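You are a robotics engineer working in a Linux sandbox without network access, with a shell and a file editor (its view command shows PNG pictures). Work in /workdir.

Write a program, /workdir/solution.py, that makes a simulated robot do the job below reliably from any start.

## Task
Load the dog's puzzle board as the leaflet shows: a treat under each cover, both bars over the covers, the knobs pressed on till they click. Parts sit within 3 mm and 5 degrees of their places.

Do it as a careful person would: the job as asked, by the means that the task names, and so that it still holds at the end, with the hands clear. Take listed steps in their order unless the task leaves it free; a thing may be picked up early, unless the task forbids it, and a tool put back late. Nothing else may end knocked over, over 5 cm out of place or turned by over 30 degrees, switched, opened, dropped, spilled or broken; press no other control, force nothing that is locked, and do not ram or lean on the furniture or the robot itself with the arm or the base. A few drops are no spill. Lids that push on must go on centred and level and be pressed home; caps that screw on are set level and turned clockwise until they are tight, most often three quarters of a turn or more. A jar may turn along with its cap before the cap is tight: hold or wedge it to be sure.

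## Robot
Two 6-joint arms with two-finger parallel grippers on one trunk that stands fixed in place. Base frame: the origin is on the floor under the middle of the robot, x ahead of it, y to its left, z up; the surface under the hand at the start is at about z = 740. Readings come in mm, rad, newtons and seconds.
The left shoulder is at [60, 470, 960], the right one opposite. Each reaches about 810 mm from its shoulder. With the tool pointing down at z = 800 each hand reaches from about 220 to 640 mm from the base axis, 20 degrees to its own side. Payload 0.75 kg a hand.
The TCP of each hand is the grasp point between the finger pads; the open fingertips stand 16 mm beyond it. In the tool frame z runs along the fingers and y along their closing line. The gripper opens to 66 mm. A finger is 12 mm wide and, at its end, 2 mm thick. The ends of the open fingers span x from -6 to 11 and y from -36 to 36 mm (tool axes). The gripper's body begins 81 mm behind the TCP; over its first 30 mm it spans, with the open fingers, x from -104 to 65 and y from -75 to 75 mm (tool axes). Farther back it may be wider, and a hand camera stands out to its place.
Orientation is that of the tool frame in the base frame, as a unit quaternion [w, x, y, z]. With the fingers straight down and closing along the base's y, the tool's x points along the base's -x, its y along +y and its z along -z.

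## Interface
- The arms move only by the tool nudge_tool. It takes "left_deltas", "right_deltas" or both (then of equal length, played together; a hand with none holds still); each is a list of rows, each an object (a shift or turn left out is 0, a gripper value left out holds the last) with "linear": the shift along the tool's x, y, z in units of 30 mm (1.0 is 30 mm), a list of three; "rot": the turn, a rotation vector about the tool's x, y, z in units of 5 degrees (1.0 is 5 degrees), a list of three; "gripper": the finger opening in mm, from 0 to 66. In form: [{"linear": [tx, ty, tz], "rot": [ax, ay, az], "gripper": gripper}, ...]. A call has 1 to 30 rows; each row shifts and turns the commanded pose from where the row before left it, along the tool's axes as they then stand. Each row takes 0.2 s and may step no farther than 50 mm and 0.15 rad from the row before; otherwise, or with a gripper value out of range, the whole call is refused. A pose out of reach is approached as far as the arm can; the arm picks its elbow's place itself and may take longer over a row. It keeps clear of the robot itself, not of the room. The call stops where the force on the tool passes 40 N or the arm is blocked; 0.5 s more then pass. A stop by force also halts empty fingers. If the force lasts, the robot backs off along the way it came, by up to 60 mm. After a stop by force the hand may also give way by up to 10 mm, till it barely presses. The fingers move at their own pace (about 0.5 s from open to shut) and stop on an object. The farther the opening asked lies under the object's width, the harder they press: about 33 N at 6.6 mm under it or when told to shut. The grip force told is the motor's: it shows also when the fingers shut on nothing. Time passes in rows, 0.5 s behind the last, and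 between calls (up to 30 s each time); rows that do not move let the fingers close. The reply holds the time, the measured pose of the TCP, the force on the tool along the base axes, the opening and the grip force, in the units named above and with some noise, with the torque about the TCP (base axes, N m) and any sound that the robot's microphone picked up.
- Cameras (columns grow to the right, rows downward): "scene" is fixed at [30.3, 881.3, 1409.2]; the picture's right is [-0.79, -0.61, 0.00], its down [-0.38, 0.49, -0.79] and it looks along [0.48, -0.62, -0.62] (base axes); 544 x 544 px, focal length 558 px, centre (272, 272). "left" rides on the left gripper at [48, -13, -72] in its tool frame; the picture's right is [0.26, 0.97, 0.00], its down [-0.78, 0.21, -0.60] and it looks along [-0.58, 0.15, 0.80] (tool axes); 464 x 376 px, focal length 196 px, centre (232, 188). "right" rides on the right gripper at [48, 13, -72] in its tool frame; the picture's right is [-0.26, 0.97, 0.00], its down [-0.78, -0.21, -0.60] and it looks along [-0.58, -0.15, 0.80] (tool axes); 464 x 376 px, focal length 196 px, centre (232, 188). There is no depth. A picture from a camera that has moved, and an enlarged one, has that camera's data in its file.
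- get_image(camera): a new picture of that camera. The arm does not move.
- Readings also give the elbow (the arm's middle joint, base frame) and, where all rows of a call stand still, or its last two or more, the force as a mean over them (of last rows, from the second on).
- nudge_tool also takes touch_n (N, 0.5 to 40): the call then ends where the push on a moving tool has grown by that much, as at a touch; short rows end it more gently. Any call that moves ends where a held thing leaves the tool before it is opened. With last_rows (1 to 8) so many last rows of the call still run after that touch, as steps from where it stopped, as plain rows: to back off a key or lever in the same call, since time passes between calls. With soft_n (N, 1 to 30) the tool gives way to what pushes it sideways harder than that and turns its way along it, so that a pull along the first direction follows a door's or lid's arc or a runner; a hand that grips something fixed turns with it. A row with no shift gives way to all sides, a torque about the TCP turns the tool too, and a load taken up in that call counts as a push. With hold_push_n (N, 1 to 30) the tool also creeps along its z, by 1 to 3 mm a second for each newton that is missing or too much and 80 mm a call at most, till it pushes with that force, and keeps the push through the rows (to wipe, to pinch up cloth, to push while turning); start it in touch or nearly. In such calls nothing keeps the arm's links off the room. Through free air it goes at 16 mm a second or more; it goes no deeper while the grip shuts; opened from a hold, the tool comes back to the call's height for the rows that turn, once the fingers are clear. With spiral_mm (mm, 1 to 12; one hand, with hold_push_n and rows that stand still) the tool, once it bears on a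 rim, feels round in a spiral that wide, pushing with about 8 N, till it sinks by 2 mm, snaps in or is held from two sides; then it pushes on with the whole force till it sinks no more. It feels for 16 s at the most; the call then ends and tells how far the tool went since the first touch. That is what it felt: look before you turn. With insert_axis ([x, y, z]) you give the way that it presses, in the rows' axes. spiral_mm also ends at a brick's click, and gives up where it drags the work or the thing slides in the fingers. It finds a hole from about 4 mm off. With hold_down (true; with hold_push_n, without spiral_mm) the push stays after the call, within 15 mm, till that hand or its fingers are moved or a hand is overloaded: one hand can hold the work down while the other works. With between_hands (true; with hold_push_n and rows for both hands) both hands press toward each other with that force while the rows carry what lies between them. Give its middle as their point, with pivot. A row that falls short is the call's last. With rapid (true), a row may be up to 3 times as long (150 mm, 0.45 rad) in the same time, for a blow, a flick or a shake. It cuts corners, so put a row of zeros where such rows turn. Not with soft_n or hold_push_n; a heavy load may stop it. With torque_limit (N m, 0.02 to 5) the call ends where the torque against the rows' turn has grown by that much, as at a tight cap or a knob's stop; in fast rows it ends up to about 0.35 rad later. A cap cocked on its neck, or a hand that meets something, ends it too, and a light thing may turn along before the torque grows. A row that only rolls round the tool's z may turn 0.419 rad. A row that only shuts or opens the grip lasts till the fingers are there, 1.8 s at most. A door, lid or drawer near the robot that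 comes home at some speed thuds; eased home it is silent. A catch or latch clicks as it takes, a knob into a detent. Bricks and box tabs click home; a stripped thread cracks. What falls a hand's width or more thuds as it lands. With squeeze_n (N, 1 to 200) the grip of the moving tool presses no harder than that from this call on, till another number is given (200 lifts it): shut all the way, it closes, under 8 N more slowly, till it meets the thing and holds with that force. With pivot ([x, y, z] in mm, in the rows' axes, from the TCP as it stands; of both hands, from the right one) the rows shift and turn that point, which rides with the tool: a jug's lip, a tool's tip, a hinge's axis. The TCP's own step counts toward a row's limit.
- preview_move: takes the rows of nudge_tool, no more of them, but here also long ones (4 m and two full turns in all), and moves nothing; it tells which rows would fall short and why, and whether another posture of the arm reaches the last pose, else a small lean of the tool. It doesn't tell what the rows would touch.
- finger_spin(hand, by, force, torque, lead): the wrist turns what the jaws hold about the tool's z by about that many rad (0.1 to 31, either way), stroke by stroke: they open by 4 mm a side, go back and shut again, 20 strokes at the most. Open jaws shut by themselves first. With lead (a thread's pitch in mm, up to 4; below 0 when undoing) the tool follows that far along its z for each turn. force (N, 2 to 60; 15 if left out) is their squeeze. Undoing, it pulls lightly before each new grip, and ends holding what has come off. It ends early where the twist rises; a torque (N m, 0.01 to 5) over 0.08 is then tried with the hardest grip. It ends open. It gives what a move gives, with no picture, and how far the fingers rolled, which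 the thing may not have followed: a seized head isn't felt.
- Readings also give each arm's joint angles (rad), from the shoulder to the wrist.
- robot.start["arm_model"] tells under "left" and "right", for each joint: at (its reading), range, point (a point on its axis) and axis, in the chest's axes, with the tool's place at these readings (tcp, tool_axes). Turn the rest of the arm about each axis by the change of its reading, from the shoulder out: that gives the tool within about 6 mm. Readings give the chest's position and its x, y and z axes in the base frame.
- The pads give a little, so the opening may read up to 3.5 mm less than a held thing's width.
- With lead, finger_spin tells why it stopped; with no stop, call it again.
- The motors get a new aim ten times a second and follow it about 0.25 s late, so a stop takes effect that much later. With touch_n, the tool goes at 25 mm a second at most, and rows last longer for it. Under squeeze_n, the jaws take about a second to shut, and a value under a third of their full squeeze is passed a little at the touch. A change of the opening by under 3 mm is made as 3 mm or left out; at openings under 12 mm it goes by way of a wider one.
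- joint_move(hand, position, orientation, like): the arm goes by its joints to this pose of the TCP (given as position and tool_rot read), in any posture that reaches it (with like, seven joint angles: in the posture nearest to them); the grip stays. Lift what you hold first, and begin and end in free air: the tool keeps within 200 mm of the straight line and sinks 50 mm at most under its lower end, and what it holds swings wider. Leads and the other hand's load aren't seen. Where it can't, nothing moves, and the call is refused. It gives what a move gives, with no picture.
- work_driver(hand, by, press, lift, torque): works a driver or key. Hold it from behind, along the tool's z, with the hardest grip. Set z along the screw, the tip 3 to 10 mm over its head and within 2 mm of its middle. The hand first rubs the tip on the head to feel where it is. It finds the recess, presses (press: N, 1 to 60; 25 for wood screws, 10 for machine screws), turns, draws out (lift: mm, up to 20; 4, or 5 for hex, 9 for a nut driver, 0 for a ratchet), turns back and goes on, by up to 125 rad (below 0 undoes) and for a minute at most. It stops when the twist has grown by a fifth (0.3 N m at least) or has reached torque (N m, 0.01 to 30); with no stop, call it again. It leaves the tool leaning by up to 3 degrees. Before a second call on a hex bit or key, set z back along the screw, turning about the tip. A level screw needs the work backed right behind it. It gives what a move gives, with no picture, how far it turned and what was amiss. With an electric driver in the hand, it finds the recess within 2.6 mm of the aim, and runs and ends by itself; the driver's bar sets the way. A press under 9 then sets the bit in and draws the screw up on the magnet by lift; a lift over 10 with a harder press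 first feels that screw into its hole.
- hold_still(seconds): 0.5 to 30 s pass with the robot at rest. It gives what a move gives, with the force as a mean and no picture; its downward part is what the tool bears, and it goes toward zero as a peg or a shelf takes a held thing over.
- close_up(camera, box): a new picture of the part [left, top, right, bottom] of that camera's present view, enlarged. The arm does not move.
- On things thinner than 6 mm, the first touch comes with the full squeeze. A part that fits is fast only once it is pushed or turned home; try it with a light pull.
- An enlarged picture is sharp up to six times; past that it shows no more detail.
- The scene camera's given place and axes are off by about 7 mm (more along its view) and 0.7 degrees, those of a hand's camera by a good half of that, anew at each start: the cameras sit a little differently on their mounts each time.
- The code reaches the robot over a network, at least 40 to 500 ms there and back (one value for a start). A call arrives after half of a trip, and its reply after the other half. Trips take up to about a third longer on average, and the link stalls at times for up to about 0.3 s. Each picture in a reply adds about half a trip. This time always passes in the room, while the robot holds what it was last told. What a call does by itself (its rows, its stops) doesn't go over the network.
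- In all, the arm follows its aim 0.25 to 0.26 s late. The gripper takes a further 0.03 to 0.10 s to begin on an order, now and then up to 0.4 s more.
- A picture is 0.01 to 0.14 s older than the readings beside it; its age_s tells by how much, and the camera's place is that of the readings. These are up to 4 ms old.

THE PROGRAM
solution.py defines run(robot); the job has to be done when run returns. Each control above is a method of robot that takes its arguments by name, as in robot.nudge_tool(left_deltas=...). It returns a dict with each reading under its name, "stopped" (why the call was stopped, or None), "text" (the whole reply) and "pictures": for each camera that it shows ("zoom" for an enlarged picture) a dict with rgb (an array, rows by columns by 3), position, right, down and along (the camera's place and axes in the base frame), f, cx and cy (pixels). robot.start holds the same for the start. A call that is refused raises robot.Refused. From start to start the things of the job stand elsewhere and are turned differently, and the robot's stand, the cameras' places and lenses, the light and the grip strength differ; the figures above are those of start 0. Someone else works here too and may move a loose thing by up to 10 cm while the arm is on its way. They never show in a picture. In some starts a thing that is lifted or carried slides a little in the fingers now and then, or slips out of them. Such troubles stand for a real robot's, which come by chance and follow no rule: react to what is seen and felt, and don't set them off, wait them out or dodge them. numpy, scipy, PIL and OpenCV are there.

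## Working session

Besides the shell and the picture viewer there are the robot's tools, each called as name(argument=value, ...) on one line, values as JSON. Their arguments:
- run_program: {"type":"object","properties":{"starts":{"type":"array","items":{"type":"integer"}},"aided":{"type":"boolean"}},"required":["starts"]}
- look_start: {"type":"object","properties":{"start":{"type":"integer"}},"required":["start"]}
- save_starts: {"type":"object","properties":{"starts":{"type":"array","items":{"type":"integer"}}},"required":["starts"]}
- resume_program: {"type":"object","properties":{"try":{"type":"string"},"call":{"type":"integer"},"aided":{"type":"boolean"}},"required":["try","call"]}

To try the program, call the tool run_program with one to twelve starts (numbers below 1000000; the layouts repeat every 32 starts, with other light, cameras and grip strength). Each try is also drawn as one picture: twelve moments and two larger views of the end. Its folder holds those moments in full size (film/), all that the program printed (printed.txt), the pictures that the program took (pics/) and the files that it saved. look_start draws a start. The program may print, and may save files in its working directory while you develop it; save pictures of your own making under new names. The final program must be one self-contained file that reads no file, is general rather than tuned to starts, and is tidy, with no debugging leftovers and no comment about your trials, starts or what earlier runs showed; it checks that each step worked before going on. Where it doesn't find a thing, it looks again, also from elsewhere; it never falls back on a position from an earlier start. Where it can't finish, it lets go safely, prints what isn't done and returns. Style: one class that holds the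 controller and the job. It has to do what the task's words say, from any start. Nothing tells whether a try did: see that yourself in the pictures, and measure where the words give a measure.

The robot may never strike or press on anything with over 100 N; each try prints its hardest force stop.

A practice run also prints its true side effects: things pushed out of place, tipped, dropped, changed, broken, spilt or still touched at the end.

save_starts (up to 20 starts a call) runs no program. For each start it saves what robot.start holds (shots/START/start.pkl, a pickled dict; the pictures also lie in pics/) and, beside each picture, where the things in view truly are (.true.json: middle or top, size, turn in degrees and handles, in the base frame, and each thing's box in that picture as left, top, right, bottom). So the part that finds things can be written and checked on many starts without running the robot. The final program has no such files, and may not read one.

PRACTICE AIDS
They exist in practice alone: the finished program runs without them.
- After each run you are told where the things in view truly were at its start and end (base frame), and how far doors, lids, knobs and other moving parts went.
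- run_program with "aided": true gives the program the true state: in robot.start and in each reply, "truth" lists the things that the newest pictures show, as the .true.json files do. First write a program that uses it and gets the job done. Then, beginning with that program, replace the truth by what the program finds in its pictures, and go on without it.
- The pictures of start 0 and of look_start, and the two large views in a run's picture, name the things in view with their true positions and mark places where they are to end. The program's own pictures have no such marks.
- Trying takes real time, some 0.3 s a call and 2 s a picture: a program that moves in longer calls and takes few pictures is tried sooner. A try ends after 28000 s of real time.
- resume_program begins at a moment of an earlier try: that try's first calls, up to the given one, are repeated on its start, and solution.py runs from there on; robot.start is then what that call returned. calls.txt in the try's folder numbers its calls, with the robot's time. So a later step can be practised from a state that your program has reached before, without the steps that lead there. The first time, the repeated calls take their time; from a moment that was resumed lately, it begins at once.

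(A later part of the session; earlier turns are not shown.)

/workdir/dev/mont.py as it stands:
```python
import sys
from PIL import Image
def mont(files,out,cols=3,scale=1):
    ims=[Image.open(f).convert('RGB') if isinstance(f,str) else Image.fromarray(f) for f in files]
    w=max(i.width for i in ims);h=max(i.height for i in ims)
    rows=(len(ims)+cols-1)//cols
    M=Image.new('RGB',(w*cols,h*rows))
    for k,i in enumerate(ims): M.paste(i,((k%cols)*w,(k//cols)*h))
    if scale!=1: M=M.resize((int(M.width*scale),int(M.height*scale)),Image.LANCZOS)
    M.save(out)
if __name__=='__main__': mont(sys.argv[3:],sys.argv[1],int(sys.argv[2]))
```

```bash
cd /workdir && cat src/c_sight.py src/d_plan.py
```

```text
    # Seeing

    def look(self, arm):
        """Takes a picture with the hand's camera, whose place also tells the joints more finely."""
        picture = self.robot.get_image(camera=arm.hand)['pictures'][arm.hand]
        camera = shift(*picture['position'])
        camera[:3, :3] = Rotation.from_matrix(
            np.array([picture['right'], picture['down'], picture['along']]).T).as_matrix()
        arm.lenses.append(to_twist(inv(arm.shoulder @ forward(arm.q)) @ camera))
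        arm.lens = from_twist(np.median(arm.lenses, 0))
        arm.q = inverse(inv(arm.shoulder) @ camera @ inv(arm.lens))
        view = Record(arm=arm, q=arm.q, gap=arm.gap, lens=arm.lens, focal=picture['f'],
                      centre=np.array([picture['cx'], picture['cy']]) - .5,
                      rgb=cv2.GaussianBlur(np.float32(picture['rgb']), (0, 0), .7))
        self.orient(view)
        return view

    def orient(self, view):
        """Works out where the camera stood and which pixels the fingers leave open."""
        tool = self.tool(view.arm, view.q)
        view.pose = tool @ view.arm.mount @ view.lens
        hidden = np.zeros(view.rgb.shape[:2], np.uint8)
        for side in (-1, 1):
            sections = [carry(tool, finger_section(section, view.gap, side)) for section in FINGER]
            for pair in zip(sections, sections[1:]):
                spots = np.int32(np.clip(pixels(view, np.vstack(pair)), -9999, 9999))
                cv2.fillConvexPoly(hidden, cv2.convexHull(spots), 1)
        margin = 2 * int(view.focal / (90 if view.arm.offsets.any() else 16)) + 1
        view.open = np.pad(1 - cv2.dilate(hidden, np.ones((margin, margin)))[3:-3, 3:-3], 3)

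    def from_above(self, view, height):
        """The picture laid out on the map, for that height, and the cells that it shows."""
        places = np.dstack([CELLS, np.full(CELLS.shape[:2], self.table + height)])
        spots = pixels(view, places)
        steep = unit(view.pose[:3, 3] - places)[..., 2] > .42
        return sampled(view, spots), shown(view, spots) & steep & (CELLS[..., 0] > PLATFORM_FRONT)

    def balance(self, arm, views):
        """Takes the camera's colour cast from the commonest tint before the robot, the table's."""
        middle = (abs(CELLS - [470, 0]) < [230, 520]).all(-1)
        tints = np.vstack([chroma(rgb[known & middle]) for rgb, known in
                           (self.from_above(view, 0) for view in views)])
        tint = np.median(tints, 0)
        for reach in (.3, .15, .08, .05, .05):
            tint = np.median(tints[norm(tints - tint, axis=1) < reach], 0)
        arm.cast = np.float32(tint - TINTS['table'])

    def note_bare(self, view):
        rgb, known = self.from_above(view, 0)
        self.bare |= known & (likeness(rgb, view.arm.cast, 'table') > .5)

    def screens(self, thing):
        """The other things that may stand between a camera and this one."""
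        for part in self.parts:
            if part.seat is not None:
                part.pose = self.board.pose @ part.seat
        for arm in self.arms:
            if arm.held:
                arm.held.pose = self.tool(arm) @ arm.hold
        fitted = [part for part in self.parts if part.seat is not None and part.kind.width > 20]
        others = self.parts + [self.board]
        if thing is self.board:
            others = fitted + [arm.held for arm in self.arms if arm.held]
        return [other for other in others if other is not thing and other.pose is not None]

    def spot(self, view, kind, level=0., spread=(30, 1.5, 1, 30)):
        """Every fit of this kind of thing that the view bears out, standing level above the table."""
        rgb, known = self.from_above(view, level + kind.face)
        signal = np.float32(known * (2 * likeness(rgb, view.arm.cast, kind.colour) - 1))
        long = kind.symmetry == 1
        yaws = np.arange(0, np.pi, 5 * DEGREE) if long else np.arange(0, 2 * np.pi / kind.symmetry, .35)
        if not hasattr(kind, 'stencils'):
            kind.stencils = [stencil(kind, yaw) for yaw in yaws]
        scores = np.array([cv2.filter2D(signal, -1, pattern, borderType=cv2.BORDER_CONSTANT)
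                           for pattern in kind.stencils])
        fits = []
        for _ in range(10):
            k, i, j = np.unravel_index(scores.argmax(), scores.shape)
            if scores[k, i, j] < .8:
                break
            place = shift(*CELLS[i, j], self.table + level)
            tries = [yaws[k], yaws[k] + np.pi] if long else yaws
            spans = COARSE[2 * (kind is TREAT):]
            fits.append(max((track([view], kind, place @ turn(2, yaw), spread, spans) for yaw in tries),
                            key=lambda fit: fit.score))
            taken = np.zeros(known.shape, np.uint8)
            paint(taken, carry(place @ turn(2, yaws[k]), ring(kind.outline, 16, 0) * (1 + .4 * long)), 1)
            scores[:, taken > 0] = 0
        return [fit for fit in fits if fit.score > .7 and fit.share > .5]

    def take_stock(self, views, levels=(0.,)):
        """Gives a pose to each missing part that these views show."""
        for kind in {id(part.kind): part.kind for part in self.parts if part.pose is None}.values():
            fits = [fit for view in views for level in levels
                    for fit in self.spot(view, kind, level + 4 * (kind is TREAT and not level))]
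            for fit in sorted(fits, key=lambda fit: -fit.score - .2 * min(fit.share, 1)):
                missing = [part for part in self.parts if part.kind is kind and part.pose is None]
                if missing and self.plausible(kind, fit.pose):
                    missing[0].pose = fit.pose

    def plausible(self, kind, pose):
        """Whether a new find is not just a piece of something that is known."""
        middle = carry(pose, [0, 0, kind.face / 2])
        for other in self.parts + [self.board]:
            if other.pose is not None:
                inside = carry(inv(other.pose), middle)
                beyond = (other.kind.outline[:, :2] @ inside[:2] - other.kind.outline[:, 2]).max()
                if beyond < 7 and inside[2] < other.kind.face + 3:
                    return False
        return True

    def refit(self, view, thing, spread, least=.7):
        """Measures a thing anew, near where it should be; tells whether it is there."""
        screens, best = self.screens(thing), None
        for spans in (FINE, COARSE):
            fit = track([view], thing.kind, thing.pose, spread, spans, screens)
            if best is None or fit.score > best.score:
                best = fit
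            if best.score > .88:
                break
        if best.score > least:
            thing.pose = best.pose
        return best.score > least

    def viewpoint(self, arm, target, bearing, elevation, distance, roll=0.):
        """The tool pose from which the camera sees the target, above the fingers in its picture."""
        lens = arm.lens[:3, 3]
        ray = unit(np.array([-.27, -lens[1] / 150, 1.]))
        pose = pointing(bearing, np.pi / 2 - elevation - np.arcsin(-ray[0])) @ turn(2, roll)
        return shift(*target) @ pose @ shift(*-(lens + distance * ray))

    def sweep(self, arm, twist=0.):
        """Pictures of all the table that lies within this arm's reach."""
        views = []
        for radius, lean, bearings in ((400, -5, (-.25, .4, 1.)), (520, 25, (.85, .35, -.1))):
            for bearing in bearings:
                swing = turn(2, arm.signs[0] * (bearing + twist / 2))
                self.travel(arm, arm.shoulder @ swing @ shift(radius, 0, 20) @ pointing(twist, lean * DEGREE))
                views.append(self.look(arm))
        return views

    def find_board(self, views, spread=(30, 1.5, 1, 30)):
        fits = [fit for view in views for fit in self.spot(view, self.board.kind, spread=spread)]
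        if not fits:
            raise RuntimeError('the board is not to be seen')
        self.board.pose = max(fits, key=lambda fit: fit.score + .05 * fit.share).pose

    def study_board(self, arm, count=8):
        """Views the board from the most varied postures, and fits it in each view."""
        target = carry(self.board.pose, [0, 0, BOARD_TOP])
        bearing = np.arctan2(*(target - arm.shoulder[:3, 3])[1::-1])
        poses = np.array([self.viewpoint(arm, target, bearing + swing, elevation * DEGREE, distance, roll)
                          for swing in (-.9, -.45, 0, .45, .9) for elevation in (42, 55, 70, 85)
                          for distance in (230, 280) for roll in (-1.1, -.5, 0, .5, 1.1)])
        postures = self.joints(arm, poses)
        usable = within_range(postures, .15) & (poses[:, 2, 3] > self.table + 125) & (poses[:, 0, 3] < 580)
        poses, postures = poses[usable], postures[usable] * [2, 1.5, 1, 1.5, 1.5, .7]
        chosen = [norm(postures - postures.mean(0), axis=1).argmin()]
        while len(chosen) < count:
            chosen.append(norm(postures[:, None] - postures[chosen], axis=2).min(1).argmax())
        sightings = []
        for k in chosen[:1] + sorted(chosen[1:], key=lambda k: postures[k, 5]):
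            self.travel(arm, poses[k])
            view = self.look(arm)
            guesses = [fit.pose for fit in self.spot(view, self.board.kind, spread=(30, 15, 4, 30))]
            fits = [track([view], self.board.kind, guess, (30, 30, 5, 5), (20,) + COARSE)
                    for guess in guesses + [self.board.pose]]
            fit = max(fits, key=lambda fit: fit.score)
            if fit.score > .8 and fit.share > .6:
                doubt = inv(fit.info) + np.diag([.3] * 3 + [.001] * 3) ** 2
                sightings.append(Record(view=view, camera=inv(fit.pose) @ view.pose,
                                        weight=inv(np.linalg.cholesky(doubt))))
        return sightings

    def calibrate(self, sightings):
        """Fits joint offsets and camera mounts so that all sightings show one level board."""
        rough = shift(*self.board.pose[:2, 3], self.table) @ turn(2, heading(self.board.pose))
        doubt = np.r_[50, 50, 4, .2, np.tile(np.r_[[.02, .008, .008, .04, .04, .04], [3.5] * 3, [.005] * 5], 2)]

        def misses(values):
            self.board.pose = rough @ shift(*values[:3]) @ turn(2, values[3])
            for arm, own in zip(self.arms, values[4:].reshape(2, -1)):
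                arm.offsets, arm.mount = own[:6], from_twist(own[6:12])
                arm.base = arm.shoulder @ turn(0, own[12]) @ turn(1, own[13])
            return np.array([s.weight @ to_twist(s.camera @ inv(
                self.tool(s.view.arm, s.view.q) @ s.view.arm.mount @ s.view.lens) @ self.board.pose)
                for s in sightings])

        best = least_squares(lambda x: np.r_[misses(x * doubt).ravel(), x], np.zeros(len(doubt)),
                             loss='soft_l1', f_scale=3).x
        agree = norm(misses(best * doubt), axis=1) < 8
        self.table = self.board.pose[2, 3]
        return all(sum(ok for ok, s in zip(agree, sightings) if s.view.arm is arm) >= 6 for arm in self.arms)

    def survey(self):
        """Calibrates the arms on the board and finds the parts."""
        views = []
        for arm in self.arms:
            self.anchor(arm)
            self.grip(arm, 66)
        for arm in self.arms:
            own = self.sweep(arm)
            self.balance(arm, own)
            views += own
        self.find_board(views, (30, 15, 4, 30))
        for _ in range(3):
            sightings = [sighting for arm in self.arms[::-1] for sighting in self.study_board(arm)]
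            if sightings and self.calibrate(sightings):
                break
        else:
            raise RuntimeError('the views of the board do not agree')
        for view in views + [sighting.view for sighting in sightings]:
            self.orient(view)
            self.note_bare(view)
        self.take_stock(views)

    # Planning

    def relief(self, without=None):
        """How high the known things stand on each cell of the map, with a margin."""
        heights = np.float32(CELLS[..., 0] < PLATFORM_FRONT + 6) * np.float32(PLATFORM_TOP - self.table)
        held = [arm.held for arm in self.arms]
        bodies = [carry(thing.pose, body.points) for thing in self.screens(without)
                  if not any(thing is other for other in held) for body in thing.kind.solids]
        for points in sorted(bodies, key=lambda points: points[:, 2].max()):
            paint(heights, points, points[:, 2].max() - self.table + 4)
        return cv2.dilate(heights, np.ones((3, 3)))

    def room(self, without=None):
        """How far each cell is from the nearest one that is not known to be free table."""
        free = self.bare.astype(np.uint8)
        if without:
            paint(free, carry(without.pose, ring(without.kind.outline, 20, 0)), 1)
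        free = cv2.morphologyEx(free, cv2.MORPH_CLOSE, np.ones((4, 4)))
        free[self.relief(without) > 0] = 0
        return CELL * cv2.distanceTransform(np.pad(free, 1), cv2.DIST_L2, 5)[1:-1, 1:-1]

    def clear(self, heights, points):
        return (points[:, 2] - self.table > heights[cell_of(points)]).all()

    def strain(self, arm, poses):
        """How awkward it is to come down to each of these tool poses; infinite out of reach."""
        q = self.joints(arm, poses)
        reached = within_range(q) & within_range(self.joints(arm, raised(poses, 80)), -.07)
        cost = (((1.15 - q[..., 2]).clip(0) / .4) ** 2 + ((.7 - q[..., 4]).clip(0) / .3) ** 2
                + ((q[..., 1] - 1.1).clip(0) / .05) ** 2 + (q[..., 3] / 1.2) ** 2 + (q[..., 5] / 2.4) ** 4)
        return np.where(reached, cost, np.inf)

    @staticmethod
    def fingertips_at(height, yaw, lean):
        """The tool pose whose pads are over the origin and whose lowest tip is at that height."""
        return (shift(0, 0, height + 6.5 * np.cos(lean) + 5.5 * abs(np.sin(lean)))
                @ pointing(yaw, lean) @ shift(*-PAD))

    def vacancies(self, kind):
        taken = [part.seat for part in self.parts if part.kind is kind and part.seat is not None]
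        return [seat for seat in kind.seats if all(apart(seat, other) > 20 for other in taken)]

    def fittings(self, kind):
        """Every pose on the board in which this kind of part is still wanted."""
        return np.array([seat @ turn(2, 2 * np.pi * k / kind.symmetry)
                         for seat in self.vacancies(kind) for k in range(kind.symmetry)])

    def stopovers(self, part):
        """Free places on the table, and how awkward it is to take the part on from each."""
        kind = part.kind
        grasps = self.fingertips_at(kind.tips, *self.approaches(kind, STEEPEST))
        goals = (self.board.pose @ self.fittings(kind))[:, None] @ grasps
        able = [arm for arm in self.arms if np.isfinite(self.strain(arm, goals)).any()] or self.arms
        places = shift(*self.dice.uniform([220, -480], [680, 700], (5000, 2)).T, self.table)
        places = places @ turn(2, self.dice.uniform(-np.pi, np.pi, len(places)))
        reach = np.min([norm((places - arm.shoulder)[:, :2, 3], axis=1) for arm in able], 0)
        edge = dotted(ring(kind.outline, 0, 0), 15)[0]
        room = self.room(part)[cell_of(edge @ places[:, :3, :3].swapaxes(1, 2) + places[:, None, :3, 3])].min(1)
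        usable = np.flatnonzero(room > 20)[:500]
        return places[usable], ((reach[usable] - 420) / 50) ** 2 + (45 / room[usable]) ** 2

    @staticmethod
    def approaches(kind, steepest):
        yaws, leans = np.meshgrid(np.arange(kind.sides) * 2 * np.pi / kind.sides,
                                  np.arange(-20, steepest + 1, 5) * DEGREE)
        return yaws.ravel(), leans.ravel()

    def choose_grasp(self, part, places, extra, steepest):
        """The easiest way to grip the part so that it can be set down at one of these places."""
        kind = part.kind
        yaws, leans = self.approaches(kind, steepest)
        grasps = self.fingertips_at(kind.tips, yaws, leans)
        costs = np.full((len(self.arms), len(grasps), len(places)), np.inf)
        for arm, own in zip(self.arms, costs):
            first = self.strain(arm, part.pose @ grasps) + (leans / .3) ** 2
            first += self.dice.random(len(first)) * part.setbacks
            able = np.isfinite(first)
            own[able] = first[able, None] + 2 * self.strain(arm, places @ grasps[able, None]) + extra
        heights = self.relief(part)
        gaps = [(gap, gripper_points(gap)) for gap in (kind.width + 22, kind.width + 10)]
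        body = gaps[1][1][gaps[1][1][:, 2] < -15]
        for _ in range(400):
            side, k, place = np.unravel_index(costs.argmin(), costs.shape)
            if np.isinf(costs[side, k, place]):
                break
            gap = next((gap for gap, points in gaps
                        if self.clear(heights, carry(part.pose @ grasps[k], points))), None)
            if gap is None:
                costs[:, k] = np.inf
            elif self.clear(heights, carry(raised(places[place], kind.release) @ grasps[k], body)):
                return Record(arm=self.arms[side], grasp=grasps[k], gap=gap, cost=costs[side, k, place])
            else:
                costs[:, k, place] = np.inf
        return None

    def choose_place(self, arm, places, extra):
        """The index of the easiest of these places for what the arm holds, or None."""
        goals = raised(places, arm.held.kind.release) @ inv(arm.hold)
        costs = 2 * self.strain(arm, goals) + extra
        heights, points = self.relief(), gripper_points(arm.gap + 10)
        return next((k for k in np.argsort(costs) if np.isfinite(costs[k])
                     and self.clear(heights, carry(goals[k], points[points[:, 2] < -15]))), None)

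    def remoteness(self, thing, middles, facings):
        """How far the board's seats, or a bar's middle, lie beyond easy reach."""
        shoulders = np.array([flat(arm.shoulder)[0] for arm in self.arms])
        if thing is not self.board:
            return (abs(np.subtract.outer(middles, shoulders)).min(-1) - 480).clip(0)
        seats = np.multiply.outer(np.array(WELLS + POSTS) @ [1, 1j], facings) + middles
        return norm((abs(np.subtract.outer(seats, shoulders)) - 590).clip(0), axis=(0, -1)) / 2

    def choose_drag(self, thing, holes, tips):
        """The pull by one of the holes that, with another to follow, leaves the thing nearest."""
        room, heights, points = self.room(thing), self.relief(thing), gripper_points(0)
        holes = np.array(holes) @ [1, 1j]
        now = self.remoteness(thing, *flat(thing.pose))
        first = slides(thing.kind, holes, *np.atleast_1d(*flat(thing.pose)), room)
        costs = self.remoteness(thing, first.middle, first.facing) + abs(first.way) / 40
        tried = self.dice.permutation(np.argsort(costs)[:600])[:120]
        second = slides(thing.kind, holes, first.middle[tried], first.facing[tried], room)
        np.minimum.at(costs, tried[second.origin], self.remoteness(thing, second.middle, second.facing) + 10
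                      + (abs(first.way[tried[second.origin]]) + abs(second.way)) / 40)
        leans = np.arange(0, 46, 5) * DEGREE
        for k in np.argsort(costs)[:(costs < now - 18).sum()]:
            start = carry(thing.pose, [first.hole[k].real, first.hole[k].imag, 0])
            way = np.array([first.way[k].real, first.way[k].imag, 0])
            for arm in sorted(self.arms, key=lambda arm: norm(start - arm.shoulder[:3, 3])):
                yaw = np.arctan2(*(start - arm.shoulder[:3, 3])[1::-1])
                tools = shift(*start) @ self.fingertips_at(tips, yaw, leans)
                efforts = self.strain(arm, tools) + self.strain(arm, shift(*way) @ tools) + (leans / .3) ** 2
                tool = tools[efforts.argmin()]
                if np.isfinite(efforts.min()) and all(
                        self.clear(heights, carry(shift(*way * share) @ tool, points))
                        for share in np.linspace(0, 1, 12)):
                    return Record(arm=arm, grasp=inv(thing.pose) @ tool, way=way)
        return None
```

```bash
cd /workdir && cat src/e_job.py dev/tail_job.py; cat dev/replay.py dev/show.py; ls runs dev; nproc; free -g
```

```text
    # The job

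    def approach(self, arm, thing, grasp, gap, above):
        """Comes down to a thing in two stages, measuring it at each, and ends at the grasp."""
        self.travel(arm, raised(thing.pose @ grasp, above + 45))
        self.grip(arm, gap)
        for height in (above + 45, above):
            if height == above:
                self.glide(arm, [raised(thing.pose @ grasp, above)], 12)
            view, before = self.look(arm), thing.pose
            self.note_bare(view)
            if not self.refit(view, thing, (10, 2, 1, 10)):
                self.miss(thing, view)
            if apart(before, thing.pose) > 12:
                raise RuntimeError(f'the {thing.name} has moved')
        goal = thing.pose @ grasp
        self.settle(arm, raised(goal, above - 3), within=3)
        if not self.descend(arm, goal, PAD):
            self.rise(arm, 40)
            raise RuntimeError(f'the fingers were held up at the {thing.name}')

    def miss(self, thing, view):
        if thing is self.board:
            self.find_board([view])
        else:
            thing.pose = None
            self.take_stock([view])
        raise RuntimeError(f'the {thing.name} is not where it was')

    @staticmethod
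    def holds(arm, kind):
        return kind.width - 5 < arm.gap < kind.width + 3

    def drag(self, thing, holes, tips, slack):
        """Draws a thing nearer with the shut fingertips in a hole; tells whether there was a way."""
        pull = self.choose_drag(thing, holes, tips)
        if pull is None:
            return False
        arm = pull.arm
        self.approach(arm, thing, pull.grasp, 0, thing.kind.face - tips + 10)
        self.glide(arm, [shift(*pull.way + slack * unit(pull.way)) @ thing.pose @ pull.grasp], 5)
        self.relax(arm)
        self.rise(arm, 70)
        return True

    def fetch(self, parts):
        """Picks up the handiest of these parts, for its seat or else for a nearer place."""
        plans = [(self.choose_grasp(part, self.board.pose @ self.fittings(part.kind), 0, STEEPEST), part)
                 for part in parts]
        if not any(plan for plan, _ in plans):
            plans = [(self.choose_grasp(part, *self.stopovers(part), 55), part) for part in parts]
        plans = [(plan, part) for plan, part in plans if plan]
        if not plans:
            if any(self.drag(part, BAR_HOLES, 4, 4) for part in parts if part.kind is BAR):
                return
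            raise RuntimeError(f'there is no way to grip the {parts[0].name}')
        plan, part = min(plans, key=lambda pair: pair[0].cost)
        arm, kind = plan.arm, part.kind
        self.approach(arm, part, plan.grasp, plan.gap, kind.height - kind.tips + 10)
        self.grip(arm, 0, kind.squeeze)
        if not self.holds(arm, kind):
            self.grip(arm, plan.gap)
            raise RuntimeError(f'the {part.name} was not gripped')
        arm.held, arm.hold = part, inv(self.tool(arm)) @ part.pose
        self.rise(arm, 50)
        self.gauge(arm, self.look(arm))

    def gauge(self, arm, view):
        """Measures how the part lies in the fingers."""
        part = arm.held
        if part.kind is TREAT:
            self.refit(view, part, (.5, .5, 1, 1), .8)
        elif not self.refit(view, part, (3, 3, 5, 6)):
            raise RuntimeError(f'the {part.name} is not to be seen in the fingers')
        arm.hold = inv(self.tool(arm)) @ part.pose
        if part.kind is TREAT:
            arm.hold[1, 3] = 0

    def deliver(self, arm):
        """Fits what the arm holds, or sets it down where it can be gripped better."""
        part = arm.held
        seats = self.fittings(part.kind)
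        k = self.choose_place(arm, self.board.pose @ seats, 0)
        if k is not None and tilt(arm.hold) > np.pi - (STEEPEST + 4) * DEGREE:
            return self.fit(arm, seats[k])
        places, costs = self.stopovers(part)
        k = self.choose_place(arm, places, costs)
        if k is None:
            raise RuntimeError(f'there is no place for the {part.name}')
        goal = places[k] @ inv(arm.hold)
        self.travel(arm, raised(goal, 15))
        self.descend(arm, raised(goal, -2), arm.hold[:3, 3])
        self.let_go(arm)
        self.refit(self.look(arm), part, (5, 2, 1, 6))

    def let_go(self, arm):
        part = arm.held
        part.pose, arm.held = self.tool(arm) @ arm.hold, None
        self.relax(arm)
        self.grip(arm, part.kind.width + part.kind.spare)
        self.rise(arm, 55)

    def fit(self, arm, seat):
        """Lines the part up over its seat by sight, lowers it, lets go and sees that it sits."""
        part, kind = arm.held, arm.held.kind

        def over(height):
            return raised(self.board.pose @ seat, height) @ inv(arm.hold)

        def measure():
            view = self.look(arm)
            self.gauge(arm, view)
            if not self.refit(view, self.board, (8, 2, .7, 3)):
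                self.miss(self.board, view)
            return view, to_twist(inv(self.board.pose @ seat) @ part.pose)

        self.travel(arm, over(kind.entry + 35))
        view, off = measure()
        if kind is TREAT and self.notice_treats(view):
            return
        self.glide(arm, [over(kind.entry + 8)], 10)
        for _ in range(4):
            view, off = measure()
            if norm(off[:2]) < 1.1 and off[2] < kind.entry + 9 and abs(off[5]) < DEGREE:
                break
            self.settle(arm, over(kind.entry + 4), arm.hold[:3, 3], 1)
        self.descend(arm, over(kind.release), arm.hold[:3, 3], 0 if kind is TREAT else kind.entry)
        view, off = measure()
        if kind is KNOB:
            self.press(arm, over(0))
        elif off[2] > kind.release + 3:
            self.rise(arm, 30)
            raise RuntimeError(f'the {part.name} did not go in')
        if kind is TREAT:
            self.settle(arm, over(off[2]), arm.hold[:3, 3], 1.2)
        self.let_go(arm)
        self.inspect(self.look(arm), part, seat)

    def press(self, arm, goal):
        for _ in range(10):
            now = self.tool(arm)
            text = self.trim(arm, raised(now, -4), arm.hold[:3, 3])
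            if 'click' in text:
                break

    def inspect(self, view, part, seat):
        """Counts the part as fitted if the view shows it in its seat."""
        self.refit(view, self.board, (8, 2, .7, 3))
        if part.kind is TREAT:
            part.pose = None
            if not self.notice_treats(view):
                raise RuntimeError('the treat is not to be seen in its well')
            return
        part.pose = self.board.pose @ seat
        if not self.refit(view, part, (5, 4, 6, 8)):
            self.miss(part, view)
        off = to_twist(inv(self.board.pose @ seat) @ part.pose)
        if norm(off[:3]) > 2.5 or norm(off[3:5]) > 4 * DEGREE:
            raise RuntimeError(f'the {part.name} does not sit right')
        part.seat = seat
        self.board.kind = board_kind([other.kind for other in self.parts if other.seat is not None])

    def notice_treats(self, view):
        """Counts the treats that the view shows in wells taken for empty; tells whether there were any."""
        held = [arm.held for arm in self.arms if arm.held]
        loose = [part for part in self.parts if part.kind is TREAT and part.seat is None
                 and not any(part is other for other in held)]
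        fits = [(seat, track([view], TREAT_TOP, self.board.pose @ seat, (4, 2, 1, 20), COARSE[2:], held))
                for seat in self.vacancies(TREAT) if norm((self.board.pose @ seat - view.pose)[:3, 3]) < 220]
        filled = [seat for seat, fit in fits if fit.score > .8 and fit.share > .55]
        for seat, part in zip(filled, sorted(loose, key=lambda part: part.pose is not None)):
            part.seat, part.pose = seat, self.board.pose @ seat
        return bool(filled and loose)

    def search(self):
        for arm in self.arms:
            views = self.sweep(arm, self.dice.uniform(-.5, .5))
            self.take_stock(views, (0, BOARD_TOP))

    def step(self, stage):
        """Does the next thing for the parts of this stage."""
        for arm in self.arms:
            if arm.held and not self.holds(arm, arm.held.kind):
                lost, arm.held = arm.held, None
                self.miss(lost, self.look(arm))
            if arm.held:
                return self.deliver(arm)
        found = [part for part in stage if part.pose is not None]
        if not found:
            return self.search()
        self.fetch(found)

    def draw_board(self):
        for _ in range(6):
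            before = self.board.pose
            if not self.drag(self.board, WELLS, 20, 18):
                return
            arm = next(arm for arm in self.arms if not arm.parked)
            self.travel(arm, raised(self.tool(arm), 90))
            view = self.look(arm)
            self.find_board([view])
            self.note_bare(view)

    def work(self):
        self.survey()
        self.draw_board()
        for first, last in ((0, 6), (6, 12), (12, 14), (14, 16)):
            setbacks = 0
            while setbacks < 4 and (stage := [part for part in self.parts[first:last] if part.seat is None]):
                try:
                    self.step(stage)
                except RuntimeError as setback:
                    print(setback)
                    setbacks += 1
            if setbacks == 4:
                return
        for arm in self.arms:
            self.park(arm)


import pickle, time, traceback
LOG=open('log.txt','w')
def log(*a): print(*a,file=LOG,flush=True)
_track=track
def dg(t): return np.r_[t[:3],t[3:]/DEGREE]
class Dev(PuzzleLoader):
    views=[]; n=0; marks=[]
    def call(self,control,**k):
        self.n+=1; r=super().call(control,**k)
        if r['stopped'] or 'click' in r['text'] or 'thud' in r['text'] or 'short' in r['text']: log(f'   [{self.n}] TEXT',r['stopped'],'|',' '.join(l for l in r['text'].split('\n') if not l.startswith(('left_','right_','chest','t:')))[:400])
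        return r
    def look(self,arm):
        self.n+=1; v=super().look(arm); v.n=self.n
        self.views.append(dict(n=self.n,hand=arm.hand,q=v.q,gap=v.gap,focal=v.focal,centre=v.centre,lens=v.lens,t=self.reply['t'],fits=[],
            things=[(p.name,p.pose,p.seat) for p in [self.board]+self.parts])); return v
    def calibrate(self,sightings):
        ok=super().calibrate(sightings)
        log('calib',ok,len(sightings),self.table,np.array([norm(s.weight@to_twist(s.camera@inv(self.tool(s.view.arm,s.view.q)@s.view.arm.mount@s.view.lens)@self.board.pose)) for s in sightings]))
        return ok
    def survey(self):
        super().survey()
        for p in [self.board]+self.parts: log(p.name,None if p.pose is None else (p.pose[:3,3],round(heading(p.pose)/DEGREE,1)))
    def refit(self,view,thing,spread,*more):
        global track
        fits=[]
        def spy(*a,**k): fits.append(_track(*a,**k)); fits[-1].guess=a[2]; return fits[-1]
        track=spy
        try: ok=super().refit(view,thing,spread,*more)
        finally: track=_track
        f=max(fits,key=lambda f:f.score)
        self.views[-1]['fits'].append(([p is thing for p in [self.board]+self.parts].index(True),f.guess,f.pose,spread,[(p.name,p.pose) for p in self.screens(thing)]))
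        log(f'   [{view.n}] refit {thing.name} {ok} score {f.score:.2f} share {f.share:.2f} n{len(fits)} moved',dg(to_twist(inv(f.guess)@f.pose)),f'z {f.pose[2,3]-self.table:.1f}')
        return ok
    def trim(self,arm,goal,point,pace=4.):
        e=lambda: np.r_[carry(goal,point)-carry(self.tool(arm),point),to_twist(goal@inv(self.tool(arm)))[3:]/DEGREE]
        a,q,aim=e(),arm.q,arm.aim; r=super().trim(arm,goal,point,pace)
        log(f'      [{self.n}] trim',a,'->',e(),'dq',(arm.q-q)*1e3,'daim',(arm.aim-aim)*1e3,'F',arm.force.round()); return r
    def glide(self,arm,goals,pace=25.):
        super().glide(arm,goals,pace)
        log(f'      [{self.n}] glide {arm.hand} miss',goals[-1][:3,3]-self.tool(arm)[:3,3],'q',arm.q,'dq',(self.joints(arm,goals[-1])-arm.q)*1e3,'way',arm.way)
    def grip(self,arm,gap,squeeze=200):
        b=self.tool(arm); super().grip(arm,gap,squeeze); log(f'      [{self.n}] grip {gap} -> {arm.gap}',self.reply[arm.hand+'_finger_force'],'moved',self.tool(arm)[:3,3]-b[:3,3])
    def approach(self,arm,thing,grasp,gap,above):
        log(f'[{self.n}] APPROACH {thing.name} {arm.hand} at',thing.pose[:3,3],f'{heading(thing.pose)/DEGREE:.0f} lean {180-tilt(grasp)/DEGREE:.0f} gap {gap} t {self.reply["t"]}')
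        super().approach(arm,thing,grasp,gap,above); log('   arrived',dg(to_twist(inv(thing.pose@grasp)@self.tool(arm))))
    def fit(self,arm,seat):
        log(f'[{self.n}] FIT {arm.held.name} {arm.hand}',seat[:3,3],f'lean {180-tilt(arm.hold)/DEGREE:.0f}'); self.seat_now=seat; self.part_now=arm.held
        super().fit(arm,seat)
    def inspect(self,view,part,seat):
        try: super().inspect(view,part,seat)
        finally:
            if part.pose is not None and part.kind is not TREAT: log('   RESULT',part.name,dg(to_twist(inv(self.board.pose@seat)@part.pose)))
    def notice_treats(self,view):
        global track
        def spy(*a,**k):
            f=_track(*a,**k)
            if f.score>.5: log(f'   [{view.n}] WELL',(inv(self.board.pose)@a[2])[:2,3],f'score {f.score:.2f} share {f.share:.2f}',dg(to_twist(inv(a[2])@f.pose)))
            return f
        track=spy
        try: return super().notice_treats(view)
        finally: track=_track
    def choose_drag(self,thing,holes,tips):
        p=super().choose_drag(thing,holes,tips); log('DRAG',thing.name,thing.pose[:3,3],round(heading(thing.pose)/DEGREE),self.remoteness(thing,*flat(thing.pose)),p and (p.grasp[:2,3],p.way)); return p
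    def step(self,stage):
        self.marks.append((self.n,pickle.dumps(self.state())))
        try: super().step(stage)
        except RuntimeError as e: log(f'[{self.n}] SETBACK',e); raise
    def state(self):
        P=[self.board]+self.parts
        return dict(arms=[{**vars(a),'held':a.held and [p is a.held for p in P].index(True)} for a in self.arms],table=self.table,bare=np.packbits(self.bare),things=[{k:v for k,v in vars(p).items() if k!='kind'} for p in P])
    def restore(self,S):
        P=[self.board]+self.parts
        for p,t in zip(P,S['things']): vars(p).update(t)
        for a,o in zip(self.arms,S['arms']): vars(a).update(o); a.held=a.held and P[a.held]
        self.table=S['table']; self.bare=np.unpackbits(S['bare'])[:self.bare.size].reshape(self.bare.shape)>0
        self.board.kind=board_kind([o.kind for o in self.parts if o.seat is not None])
RESUME=None
def run(robot):
    np.set_printoptions(precision=1,suppress=True,linewidth=250,floatmode='fixed')
    d=Dev(robot); t=time.process_time()
    if RESUME:
        import base64,zlib
        d.n,S=pickle.loads(zlib.decompress(base64.b64decode(RESUME))); d.restore(pickle.loads(S)); d.survey=d.draw_board=lambda:None
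    try: d.work()
    except Exception as e: print('ERR',traceback.format_exc()[-900:]); log('ERR',e)
    print('cpu',round(time.process_time()-t),'t',d.reply['t'],'fitted',sum(p.seat is not None for p in d.parts))
    pickle.dump(dict(views=d.views,marks=d.marks,state=d.state()),open('log.pkl','wb'))
import sys,pickle,glob,json; sys.path.insert(0,'dev'); sys.path.insert(0,'.')
from mont import mont
from PIL import Image
exec(compile(''.join(open(f).read() for f in sorted(glob.glob('src/*.py'))),'core','exec'))
np.set_printoptions(precision=2,suppress=True,linewidth=200)
class Fake:
    Refused=ValueError
    def __init__(s): s.start=pickle.load(open('shots/0/start.pkl','rb'))
def rundir(run): return glob.glob(f'runs/{run}*')[0] if not run.startswith('runs') else run
def restore(run):
    run=f'runs/{run}'; L=pickle.load(open(f'{run}/log.pkl','rb')); d=PuzzleLoader(Fake()); S=L['state']; d.run=run
    P=[d.board]+d.parts
    for p,t in zip(P,S['things']): vars(p).update(t)
    for a,o in zip(d.arms,S['arms']): vars(a).update(o); a.held=None
    d.table=S['table']; d.bare=np.unpackbits(S['bare'])[:d.bare.size].reshape(d.bare.shape)>0
    d.V={o['n']:o for o in L['views']}
    files=sorted((f for f in glob.glob(f'{run}/pics/*.png') if '/000_' not in f),key=lambda f:int(f.split('/')[-1].split('_')[0]))
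    for o,f in zip(L['views'][::-1],files[::-1]): o['file']=f
    return d,L
def getview(d,n):
    o=d.V[n]; rgb=np.array(Image.open(o['file']).convert('RGB'))
    v=Record(**o,raw=rgb,rgb=cv2.GaussianBlur(np.float32(rgb),(0,0),.7),arm=d.arms[o['hand']=='right']); d.orient(v)
    for p,t in zip([d.board]+d.parts,o['things']): p.pose,p.seat=t[1],t[2]
    d.board.kind=board_kind([p.kind for p in d.parts if p.seat is not None])
    return v
KINDS={'treat':TREAT,'bar':BAR,'knob':KNOB,**COVERS}
def scr(d,lst): return [Record(pose=p,kind=d.board.kind if n=='board' else KINDS[n]) for n,p in lst]
def overlay(v,kind=None,pose=None,screens=(),scale=1,im=None):
    if im is None:
        im=v.raw.copy(); im[cv2.morphologyEx(v.open,cv2.MORPH_GRADIENT,np.ones((2,2)))>0]=(255,255,0)
        im=cv2.resize(im,None,fx=scale,fy=scale,interpolation=cv2.INTER_CUBIC)
    if kind is not None:
        E=edges(v,kind,pose,1.5,screens)
        for e,u in zip(E,(pixels(v,carry(pose,E[:,:3]))+.5)*scale-.5):
            cv2.circle(im,(int(u[0]*16),int(u[1]*16)),14,(0,255,255) if e[8] and abs(e[6])<.5+.8*e[7] else (255,0,255),-1,cv2.LINE_AA,4)
    return im
def fitpic(d,n,scale=2,crop=None):
    v=getview(d,n); im=overlay(v,scale=scale); P=[d.board]+d.parts
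    for k,g,p,sp,sc in v.fits: im=overlay(v,P[k].kind,p,scr(d,sc),scale,im)
    if crop:
        k,g,p,sp,sc=next((f for f in v.fits if f[0]),v.fits[0]); c=np.int32(pixels(v,carry(p,[0,0,8]))*scale); h=crop*scale//2
        c=np.clip(c,h,np.array(im.shape[1::-1])-h); im=im[c[1]-h:c[1]+h,c[0]-h:c[0]+h].copy()
    cv2.putText(im,str(n),(4,16),0,.55,(255,255,255),2); return im
exec(open('dev/replay.py').read())
# usage: show.py run scale crop cols n...
d,L=restore(sys.argv[1]); sc,crop,cols=map(int,sys.argv[2:5])
mont([fitpic(d,int(n),sc,crop) for n in sys.argv[5:]],'tmp/a.png',cols)
dev:
calib2.py
calib3.py
calib_board.py
colstat.py
cr.py
kin.py
lib0.py
lib1.py
mont.py
p1.py
p2.py
p3.py
p4.py
replay.py
show.py
t1.py
t2.py
t3.py
t4.py
t5.py
t6.py
t7.py
t8.py
t9.py
tail_creep.py
tail_job.py
tail_survey.py
tr.py
util.py
vis.py

runs:
002_start0
003_start0
004_start0
005_start3
006_start1
007_start0
007_start1
007_start4
007_start5
007_start7
007_start8
008_start4
008_start5
009_start5
010_start1
010_start8
011_start8
012_start10
012_start7
013_start10
014_start10
014_start4
015_start10
015_start4
2
               total        used        free      shared  buff/cache   available
Mem:               3           0           3           0           0           3
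Swap:              0           0           0
```

```bash
cd /workdir && grep -E "WELL|SETBACK|RESULT|FIT|APPROACH|TEXT|DRAG|refit" runs/015_start4/log.txt | awk '/cover/{f=1} f' | tail -n +8 | grep -n "" | sed -n '1,400p' | grep -v treat | grep -v WELL | cut -c1-150 | tail -110; ls runs/015_start4 runs/015_start4/film
```

```text
4:   [252] refit board True score 0.98 share 0.37 n1 moved [-0.3 -0.0 -0.1  0.1 -0.0 -0.0] z -0.5
5:   [256] refit board True score 0.85 share 0.98 n2 moved [ 0.0  0.2  0.6  0.4 -0.1 -0.0] z 0.1
6:   [256] refit hexagon cover True score 0.85 share 0.75 n2 moved [ 0.4  0.2  0.4  3.3 -1.4  0.1] z 30.9
7:   RESULT hexagon cover [ 0.4  0.2  0.4  3.3 -1.4  0.1]
8:[256] APPROACH triangle cover left at [584.6 216.7 740.8] 39 lean 10 gap 36 t 491.7
9:   [259] refit triangle cover True score 1.00 share 1.12 n1 moved [-0.7  2.1 -0.4  0.2  0.2 -0.1] z -1.2
10:   [261] refit triangle cover True score 1.00 share 1.12 n1 moved [-0.1  0.0  0.5  0.1  0.0 -0.1] z -0.8
11:   [267] refit triangle cover True score 1.00 share 0.73 n1 moved [ 0.4  0.0 -0.1 -0.3  0.4 -0.7] z 48.3
12:[267] FIT triangle cover left [ 46.0 -46.0  30.0] lean 10
13:   [269] refit triangle cover True score 1.00 share 0.73 n1 moved [ 0.5 -0.0 -0.3 -0.3 -0.2 -0.4] z 71.3
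14:   [269] refit board True score 0.95 share 0.71 n1 moved [ 0.5 -1.1 -0.7 -0.4  0.0  0.2] z -0.6
15:   [271] refit triangle cover True score 0.98 share 0.72 n1 moved [ 0.1  0.1  0.4 -1.6  0.4 -1.2] z 46.2
16:   [271] refit board True score 0.88 share 0.46 n1 moved [ 1.2  0.0  0.6  0.4 -0.2  0.1] z 0.0
17:   [273] refit triangle cover True score 0.97 share 0.70 n1 moved [ 0.3  0.1  0.2 -0.1  0.3 -0.6] z 41.3
18:   [273] refit board True score 0.86 share 0.35 n2 moved [-0.5  0.3 -0.3 -0.1  0.1 -0.1] z -0.3
19:   [278] refit triangle cover True score 0.93 share 0.68 n1 moved [-0.0  0.3  0.4 -0.8  0.7 -0.9] z 45.1
20:   [278] refit board True score 0.91 share 0.46 n1 moved [ 0.3 -0.3 -0.1  0.1 -0.1  0.1] z -0.4
21:   [281] refit triangle cover True score 0.84 share 0.62 n2 moved [ 0.0  0.2  0.7 -0.8  0.0 -0.7] z 36.5
22:   [281] refit board True score 0.88 share 0.39 n2 moved [ 0.2 -0.1  0.2  0.2 -0.1  0.0] z -0.2
23:[282] SETBACK the triangle cover did not go in
24:[282] FIT triangle cover left [ 46.0 -46.0  30.0] lean 10
25:   [284] refit triangle cover True score 1.00 share 0.72 n1 moved [ 0.6 -0.1  0.3 -1.3 -1.0 -0.8] z 72.8
26:   [284] refit board True score 0.91 share 0.68 n1 moved [-0.8  0.3 -0.1 -0.5  0.2 -0.0] z -0.3
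27:   [286] refit triangle cover True score 1.00 share 0.72 n1 moved [ 0.2  0.1  0.5 -1.1  0.2 -0.9] z 46.7
28:   [286] refit board True score 0.90 share 0.47 n1 moved [ 0.2 -0.2 -0.0  0.2 -0.1 -0.0] z -0.3
29:   [289] refit triangle cover True score 0.93 share 0.32 n1 moved [ 0.3  0.2  0.7  0.3 -1.0  0.1] z 30.5
30:   [289] refit board True score 0.86 share 0.33 n2 moved [ 0.4  0.1  0.2  0.2 -0.1  0.1] z -0.1
31:   [293] refit board True score 0.80 share 0.80 n2 moved [-0.6 -0.0 -0.1 -0.3  0.0 -0.1] z -0.2
32:   [293] refit triangle cover True score 0.98 share 0.80 n1 moved [ 0.1 -0.0  0.4 -0.9  0.5 -0.7] z 30.2
33:   RESULT triangle cover [ 0.1 -0.0  0.4 -0.9  0.5 -0.7]
34:[293] APPROACH square cover left at [408.5 376.6 740.7] 23 lean 5 gap 36 t 539.5
35:   [297] refit square cover True score 1.00 share 1.12 n1 moved [-0.6  0.2  0.7 -0.1  0.2 -0.2] z -0.3
36:   [299] refit square cover True score 0.99 share 1.09 n1 moved [-0.3 -0.3  0.3  0.1 -0.1 -0.0] z -0.0
37:   [306] refit square cover True score 0.97 share 0.71 n1 moved [ 0.3  0.5 -0.5 -0.6 -0.6  0.2] z 48.3
38:[306] FIT square cover left [-30.0 -46.0  30.0] lean 5
39:   [308] refit square cover True score 0.84 share 0.57 n2 moved [ 2.4  1.7 -0.3 -3.7 -3.1 -0.4] z 73.6
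40:   [308] refit board True score 0.89 share 0.48 n1 moved [-0.0 -0.3  0.0  0.2 -0.1 -0.1] z -0.2
41:   [310] refit square cover True score 0.91 share 0.62 n1 moved [ 2.4  1.8 -0.6 -4.6 -2.6 -0.1] z 46.5
42:   [310] refit board True score 0.83 share 0.39 n2 moved [ 0.2  0.2  0.0  0.2 -0.1  0.1] z -0.2
43:   [313] refit square cover True score 1.00 share 0.20 n1 moved [ 0.6  0.7  0.1  0.0 -0.1  0.1] z 29.5
44:   [313] refit board True score 0.94 share 0.29 n1 moved [-1.6 -0.5 -1.1 -0.4  0.2 -0.4] z -1.3
45:   [317] refit board True score 0.80 share 0.60 n2 moved [-0.8  0.1  0.2 -0.9  0.1  0.3] z -1.1
46:   [317] refit square cover True score 1.00 share 0.60 n1 moved [-2.4  0.6 -0.1  1.5 -2.0 -0.3] z 29.4
47:   RESULT square cover [-2.4  0.6 -0.1  1.5 -2.0 -0.3]
48:[317] APPROACH pentagon cover left at [646.4 481.7 740.7] -11 lean 10 gap 36 t 577.2
49:   [320] refit pentagon cover True score 1.00 share 1.13 n1 moved [-1.4 -0.2  0.1  0.1  0.1 -0.5] z -0.9
50:   [322] refit pentagon cover True score 0.98 share 1.09 n1 moved [-0.2  0.1  0.3  0.2  0.1  1.0] z -0.6
51:   [331] refit pentagon cover True score 1.00 share 0.71 n1 moved [-1.1 -1.1 -0.3 -0.1  0.6 -0.0] z 51.6
52:[331] FIT pentagon cover left [-46.0  46.0  30.0] lean 9
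53:   [334] refit pentagon cover True score 1.00 share 0.71 n1 moved [-1.2 -1.2  0.1 -0.4 -0.3 -0.4] z 75.9
54:   [334] refit board True score 0.82 share 0.70 n2 moved [ 1.1 -0.2 -0.1  0.7  0.1 -0.1] z -1.2
55:   [336] refit pentagon cover True score 0.99 share 0.70 n1 moved [-1.3 -1.1  0.1  0.1  0.1 -0.1] z 47.1
56:   [336] refit board True score 0.79 share 0.51 n2 moved [ 0.1  0.2  0.2  0.1 -0.1  0.1] z -1.1
57:   [338] refit pentagon cover True score 1.00 share 0.71 n1 moved [-1.4 -1.3 -0.1 -0.5  0.4 -0.2] z 41.6
58:   [338] refit board True score 0.85 share 0.52 n2 moved [ 0.1 -0.2 -0.1 -0.1 -0.0 -0.0] z -1.1
59:   [341] refit pentagon cover True score 0.79 share 0.36 n2 moved [-1.6 -1.5  1.0 -0.5 -1.3 -0.4] z 30.0
60:   [341] refit board True score 0.73 share 0.39 n2 moved [-0.4  0.1 -0.2 -0.0  0.0 -0.1] z -1.3
61:   [345] refit board True score 0.71 share 0.80 n2 moved [-0.1  0.1  0.5  0.1  0.1  0.2] z -0.9
62:   [345] refit pentagon cover True score 0.74 share 0.67 n2 moved [-0.3 -0.6  1.2 -3.2 -1.1 -1.6] z 30.4
63:   RESULT pentagon cover [-0.3 -0.6  1.2 -3.2 -1.1 -1.6]
64:[345] APPROACH round cover left at [518.7 356.1 739.9] 4 lean 20 gap 36 t 619.5
65:   [348] refit round cover True score 0.87 share 0.99 n2 moved [-1.9  1.1 -0.3 -0.1 -0.1 -0.9] z -2.0
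66:   [350] refit round cover True score 0.93 share 1.03 n1 moved [ 0.1  0.1  0.4  0.0 -0.4  1.1] z -1.6
67:   [357] refit round cover True score 1.00 share 0.79 n1 moved [-0.1  0.8  0.2  0.1 -0.9  1.8] z 49.2
68:[357] FIT round cover left [-106.0  -46.0   30.0] lean 20
69:   [359] refit round cover True score 0.99 share 0.78 n1 moved [-0.1  0.6  0.3  0.2 -1.1  1.7] z 72.1
70:   [359] refit board True score 0.95 share 0.34 n1 moved [ 1.1  0.2 -0.0 -0.1 -0.0  0.2] z -0.9
71:   [361] refit round cover True score 0.88 share 0.70 n1 moved [-0.3  0.5  0.1 -0.4 -0.1  2.5] z 45.8
72:   [361] refit board True score 0.99 share 0.34 n1 moved [ 0.3 -0.4 -0.0  0.0  0.1 -0.1] z -0.9
73:   [365] refit round cover True score 0.95 share 0.35 n1 moved [-0.7  0.0  0.9 -0.5 -0.5  1.4] z 30.3
74:   [365] refit board True score 0.99 share 0.30 n1 moved [ 0.1  0.5  0.1 -0.1 -0.0  0.0] z -0.8
75:   [369] refit board True score 0.81 share 0.43 n2 moved [ 0.1  0.3  1.0 -0.1 -0.1 -0.1] z 0.1
76:   [369] refit round cover True score 0.96 share 0.67 n1 moved [ 0.7  1.3 -1.4 -1.3 -0.5 -0.4] z 28.9
77:   RESULT round cover [ 0.7  1.3 -1.4 -1.3 -0.5 -0.4]
78:[369] APPROACH oval cover left at [748.3 311.3 740.1] -72 lean 40 gap 36 t 656.0
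79:   [372] refit oval cover True score 0.92 share 0.74 n1 moved [-1.3  2.6 -0.2  0.2 -0.1 -4.0] z -1.7
80:   [374] refit oval cover True score 0.97 share 1.22 n1 moved [-0.2 -0.1  0.4  0.5 -0.0  0.4] z -1.3
81:   [381] refit oval cover True score 0.89 share 0.80 n2 moved [-0.2  1.6 -0.5 -1.1  0.4 -0.6] z 50.6
82:   [388] refit oval cover False score 0.67 share 0.82 n2 moved [ 0.0  1.0 -1.0 -0.2 -0.2 -0.9] z -2.5
83:[388] APPROACH oval cover left at [502.7 480.9 740.1] 14 lean 0 gap 36 t 690.3
84:   [391] refit oval cover True score 0.98 share 1.12 n1 moved [ 0.2 -0.3 -2.8  0.1  0.0 -1.7] z -4.3
85:   [393] refit oval cover True score 0.93 share 0.96 n1 moved [-0.0 -0.2  1.7  0.0 -0.2  0.3] z -2.6
86:   [399] refit oval cover True score 0.93 share 0.63 n1 moved [ 0.1  2.9 -0.6 -0.2 -0.1  0.0] z 47.4
87:[399] FIT oval cover left [30.0 46.0 30.0] lean 1
88:   [401] refit oval cover True score 0.92 share 0.60 n1 moved [-0.4  2.2  1.6 -2.2 -0.2  2.1] z 75.2
89:   [401] refit board True score 0.78 share 0.50 n2 moved [-1.1 -0.0 -1.2  0.2 -0.0  0.1] z -1.1
90:   [403] refit oval cover True score 0.86 share 0.56 n2 moved [-0.8  1.9  1.4 -2.2  0.8  2.2] z 46.6
91:   [403] refit board True score 0.79 share 0.37 n2 moved [-0.4 -0.0  0.2  0.1 -0.0 -0.1] z -0.9
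92:   [406] refit oval cover True score 0.81 share 0.53 n2 moved [-0.6  1.7  2.3 -2.4 -0.6  2.0] z 43.8
93:   [406] refit board True score 0.81 share 0.37 n2 moved [-0.0 -0.2  0.2  0.2  0.0  0.2] z -0.6
94:   [410] refit oval cover True score 0.74 share 0.21 n2 moved [-0.4  2.4  0.5  0.5  1.2 -0.0] z 31.9
95:   [410] refit board True score 0.77 share 0.33 n2 moved [ 0.3  0.2 -0.4 -0.2  0.0 -0.3] z -1.0
96:   [414] refit board True score 0.72 share 0.78 n2 moved [-0.2 -0.0  0.1  0.0 -0.0  0.1] z -0.8
97:   [414] refit oval cover True score 0.90 share 0.95 n2 moved [-1.9 -0.7  3.7 -2.2  1.3 -1.3] z 32.9
98:   RESULT oval cover [-1.9 -0.7  3.7 -2.2  1.3 -1.3]
99:[414] SETBACK the oval cover does not sit right
100:[414] APPROACH oval cover left at [249.2  39.6 774.5] -92 lean 0 gap 36 t 727.7
101:   [417] refit oval cover True score 0.86 share 0.98 n2 moved [-0.0 -0.5  0.3  0.1  0.1 -0.5] z 33.2
102:   [419] refit oval cover True score 0.90 share 0.92 n1 moved [-0.2 -0.5  0.3  0.1 -0.1 -1.5] z 33.5
103:   [426] refit oval cover True score 0.80 share 0.46 n2 moved [ 2.5  1.9 -2.8  2.5 -2.5  5.8] z 80.9
104:[426] FIT oval cover left [30.0 46.0 30.0] lean 0
105:   [428] refit oval cover True score 0.89 share 0.57 n1 moved [ 2.4  1.5 -3.6 -0.8 -0.9  4.5] z 67.7
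106:   [428] refit board True score 0.88 share 0.63 n2 moved [ 0.4  0.1 -0.3 -0.1  0.0 -0.1] z -1.2
107:   [430] refit oval cover False score 0.49 share 0.32 n2 moved [ 1.8 -0.3 -1.6  1.7  0.7  0.9] z 42.7
108:[430] SETBACK the oval cover is not to be seen in the fingers
109:[430] FIT oval cover left [30.0 46.0 30.0] lean 0
110:   [432] refit oval cover True score 0.94 share 0.57 n1 moved [ 2.5  1.8 -3.5  2.7 -2.1  4.8] z 68.1
111:   [432] refit board True score 0.88 share 0.64 n2 moved [ 0.1  0.0 -0.1 -0.0 -0.0 -0.0] z -1.3
112:   [434] refit oval cover False score 0.61 share 0.37 n2 moved [ 2.1  0.7 -2.3 -0.2 -1.1  4.3] z 44.0
113:[434] SETBACK the oval cover is not to be seen in the fingers
runs/015_start4:
calls.txt
film
film.png
log.pkl
log.txt
pics
printed.txt
solution.py

runs/015_start4/film:
00_0s.png
01_30s.png
02_60s.png
03_94s.png
04_129s.png
05_187s.png
06_254s.png
07_320s.png
08_400s.png
09_497s.png
10_615s.png
11_753s.png
```

View /workdir/start0/pics/000_scene.png

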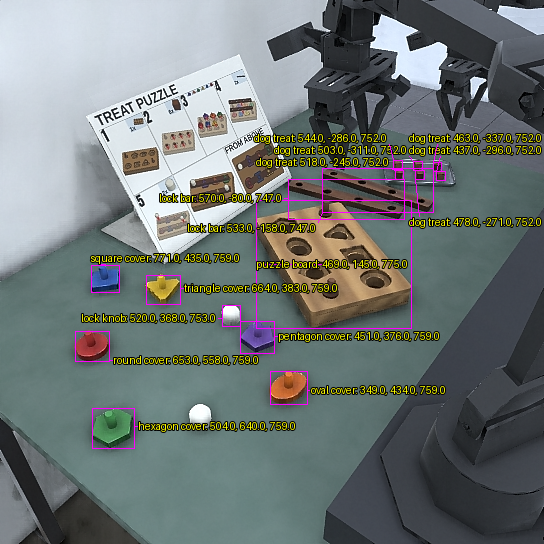

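```bash
cd /workdir && python3 dev/show.py 015_start4 2 200 4 399 401 403 410 414 417 426 430 && cp tmp/a.png tmp/b.png && python3 dev/show.py 015_start4 1 0 3 345 414 369 341 406 317
```

```text
(no output)
```

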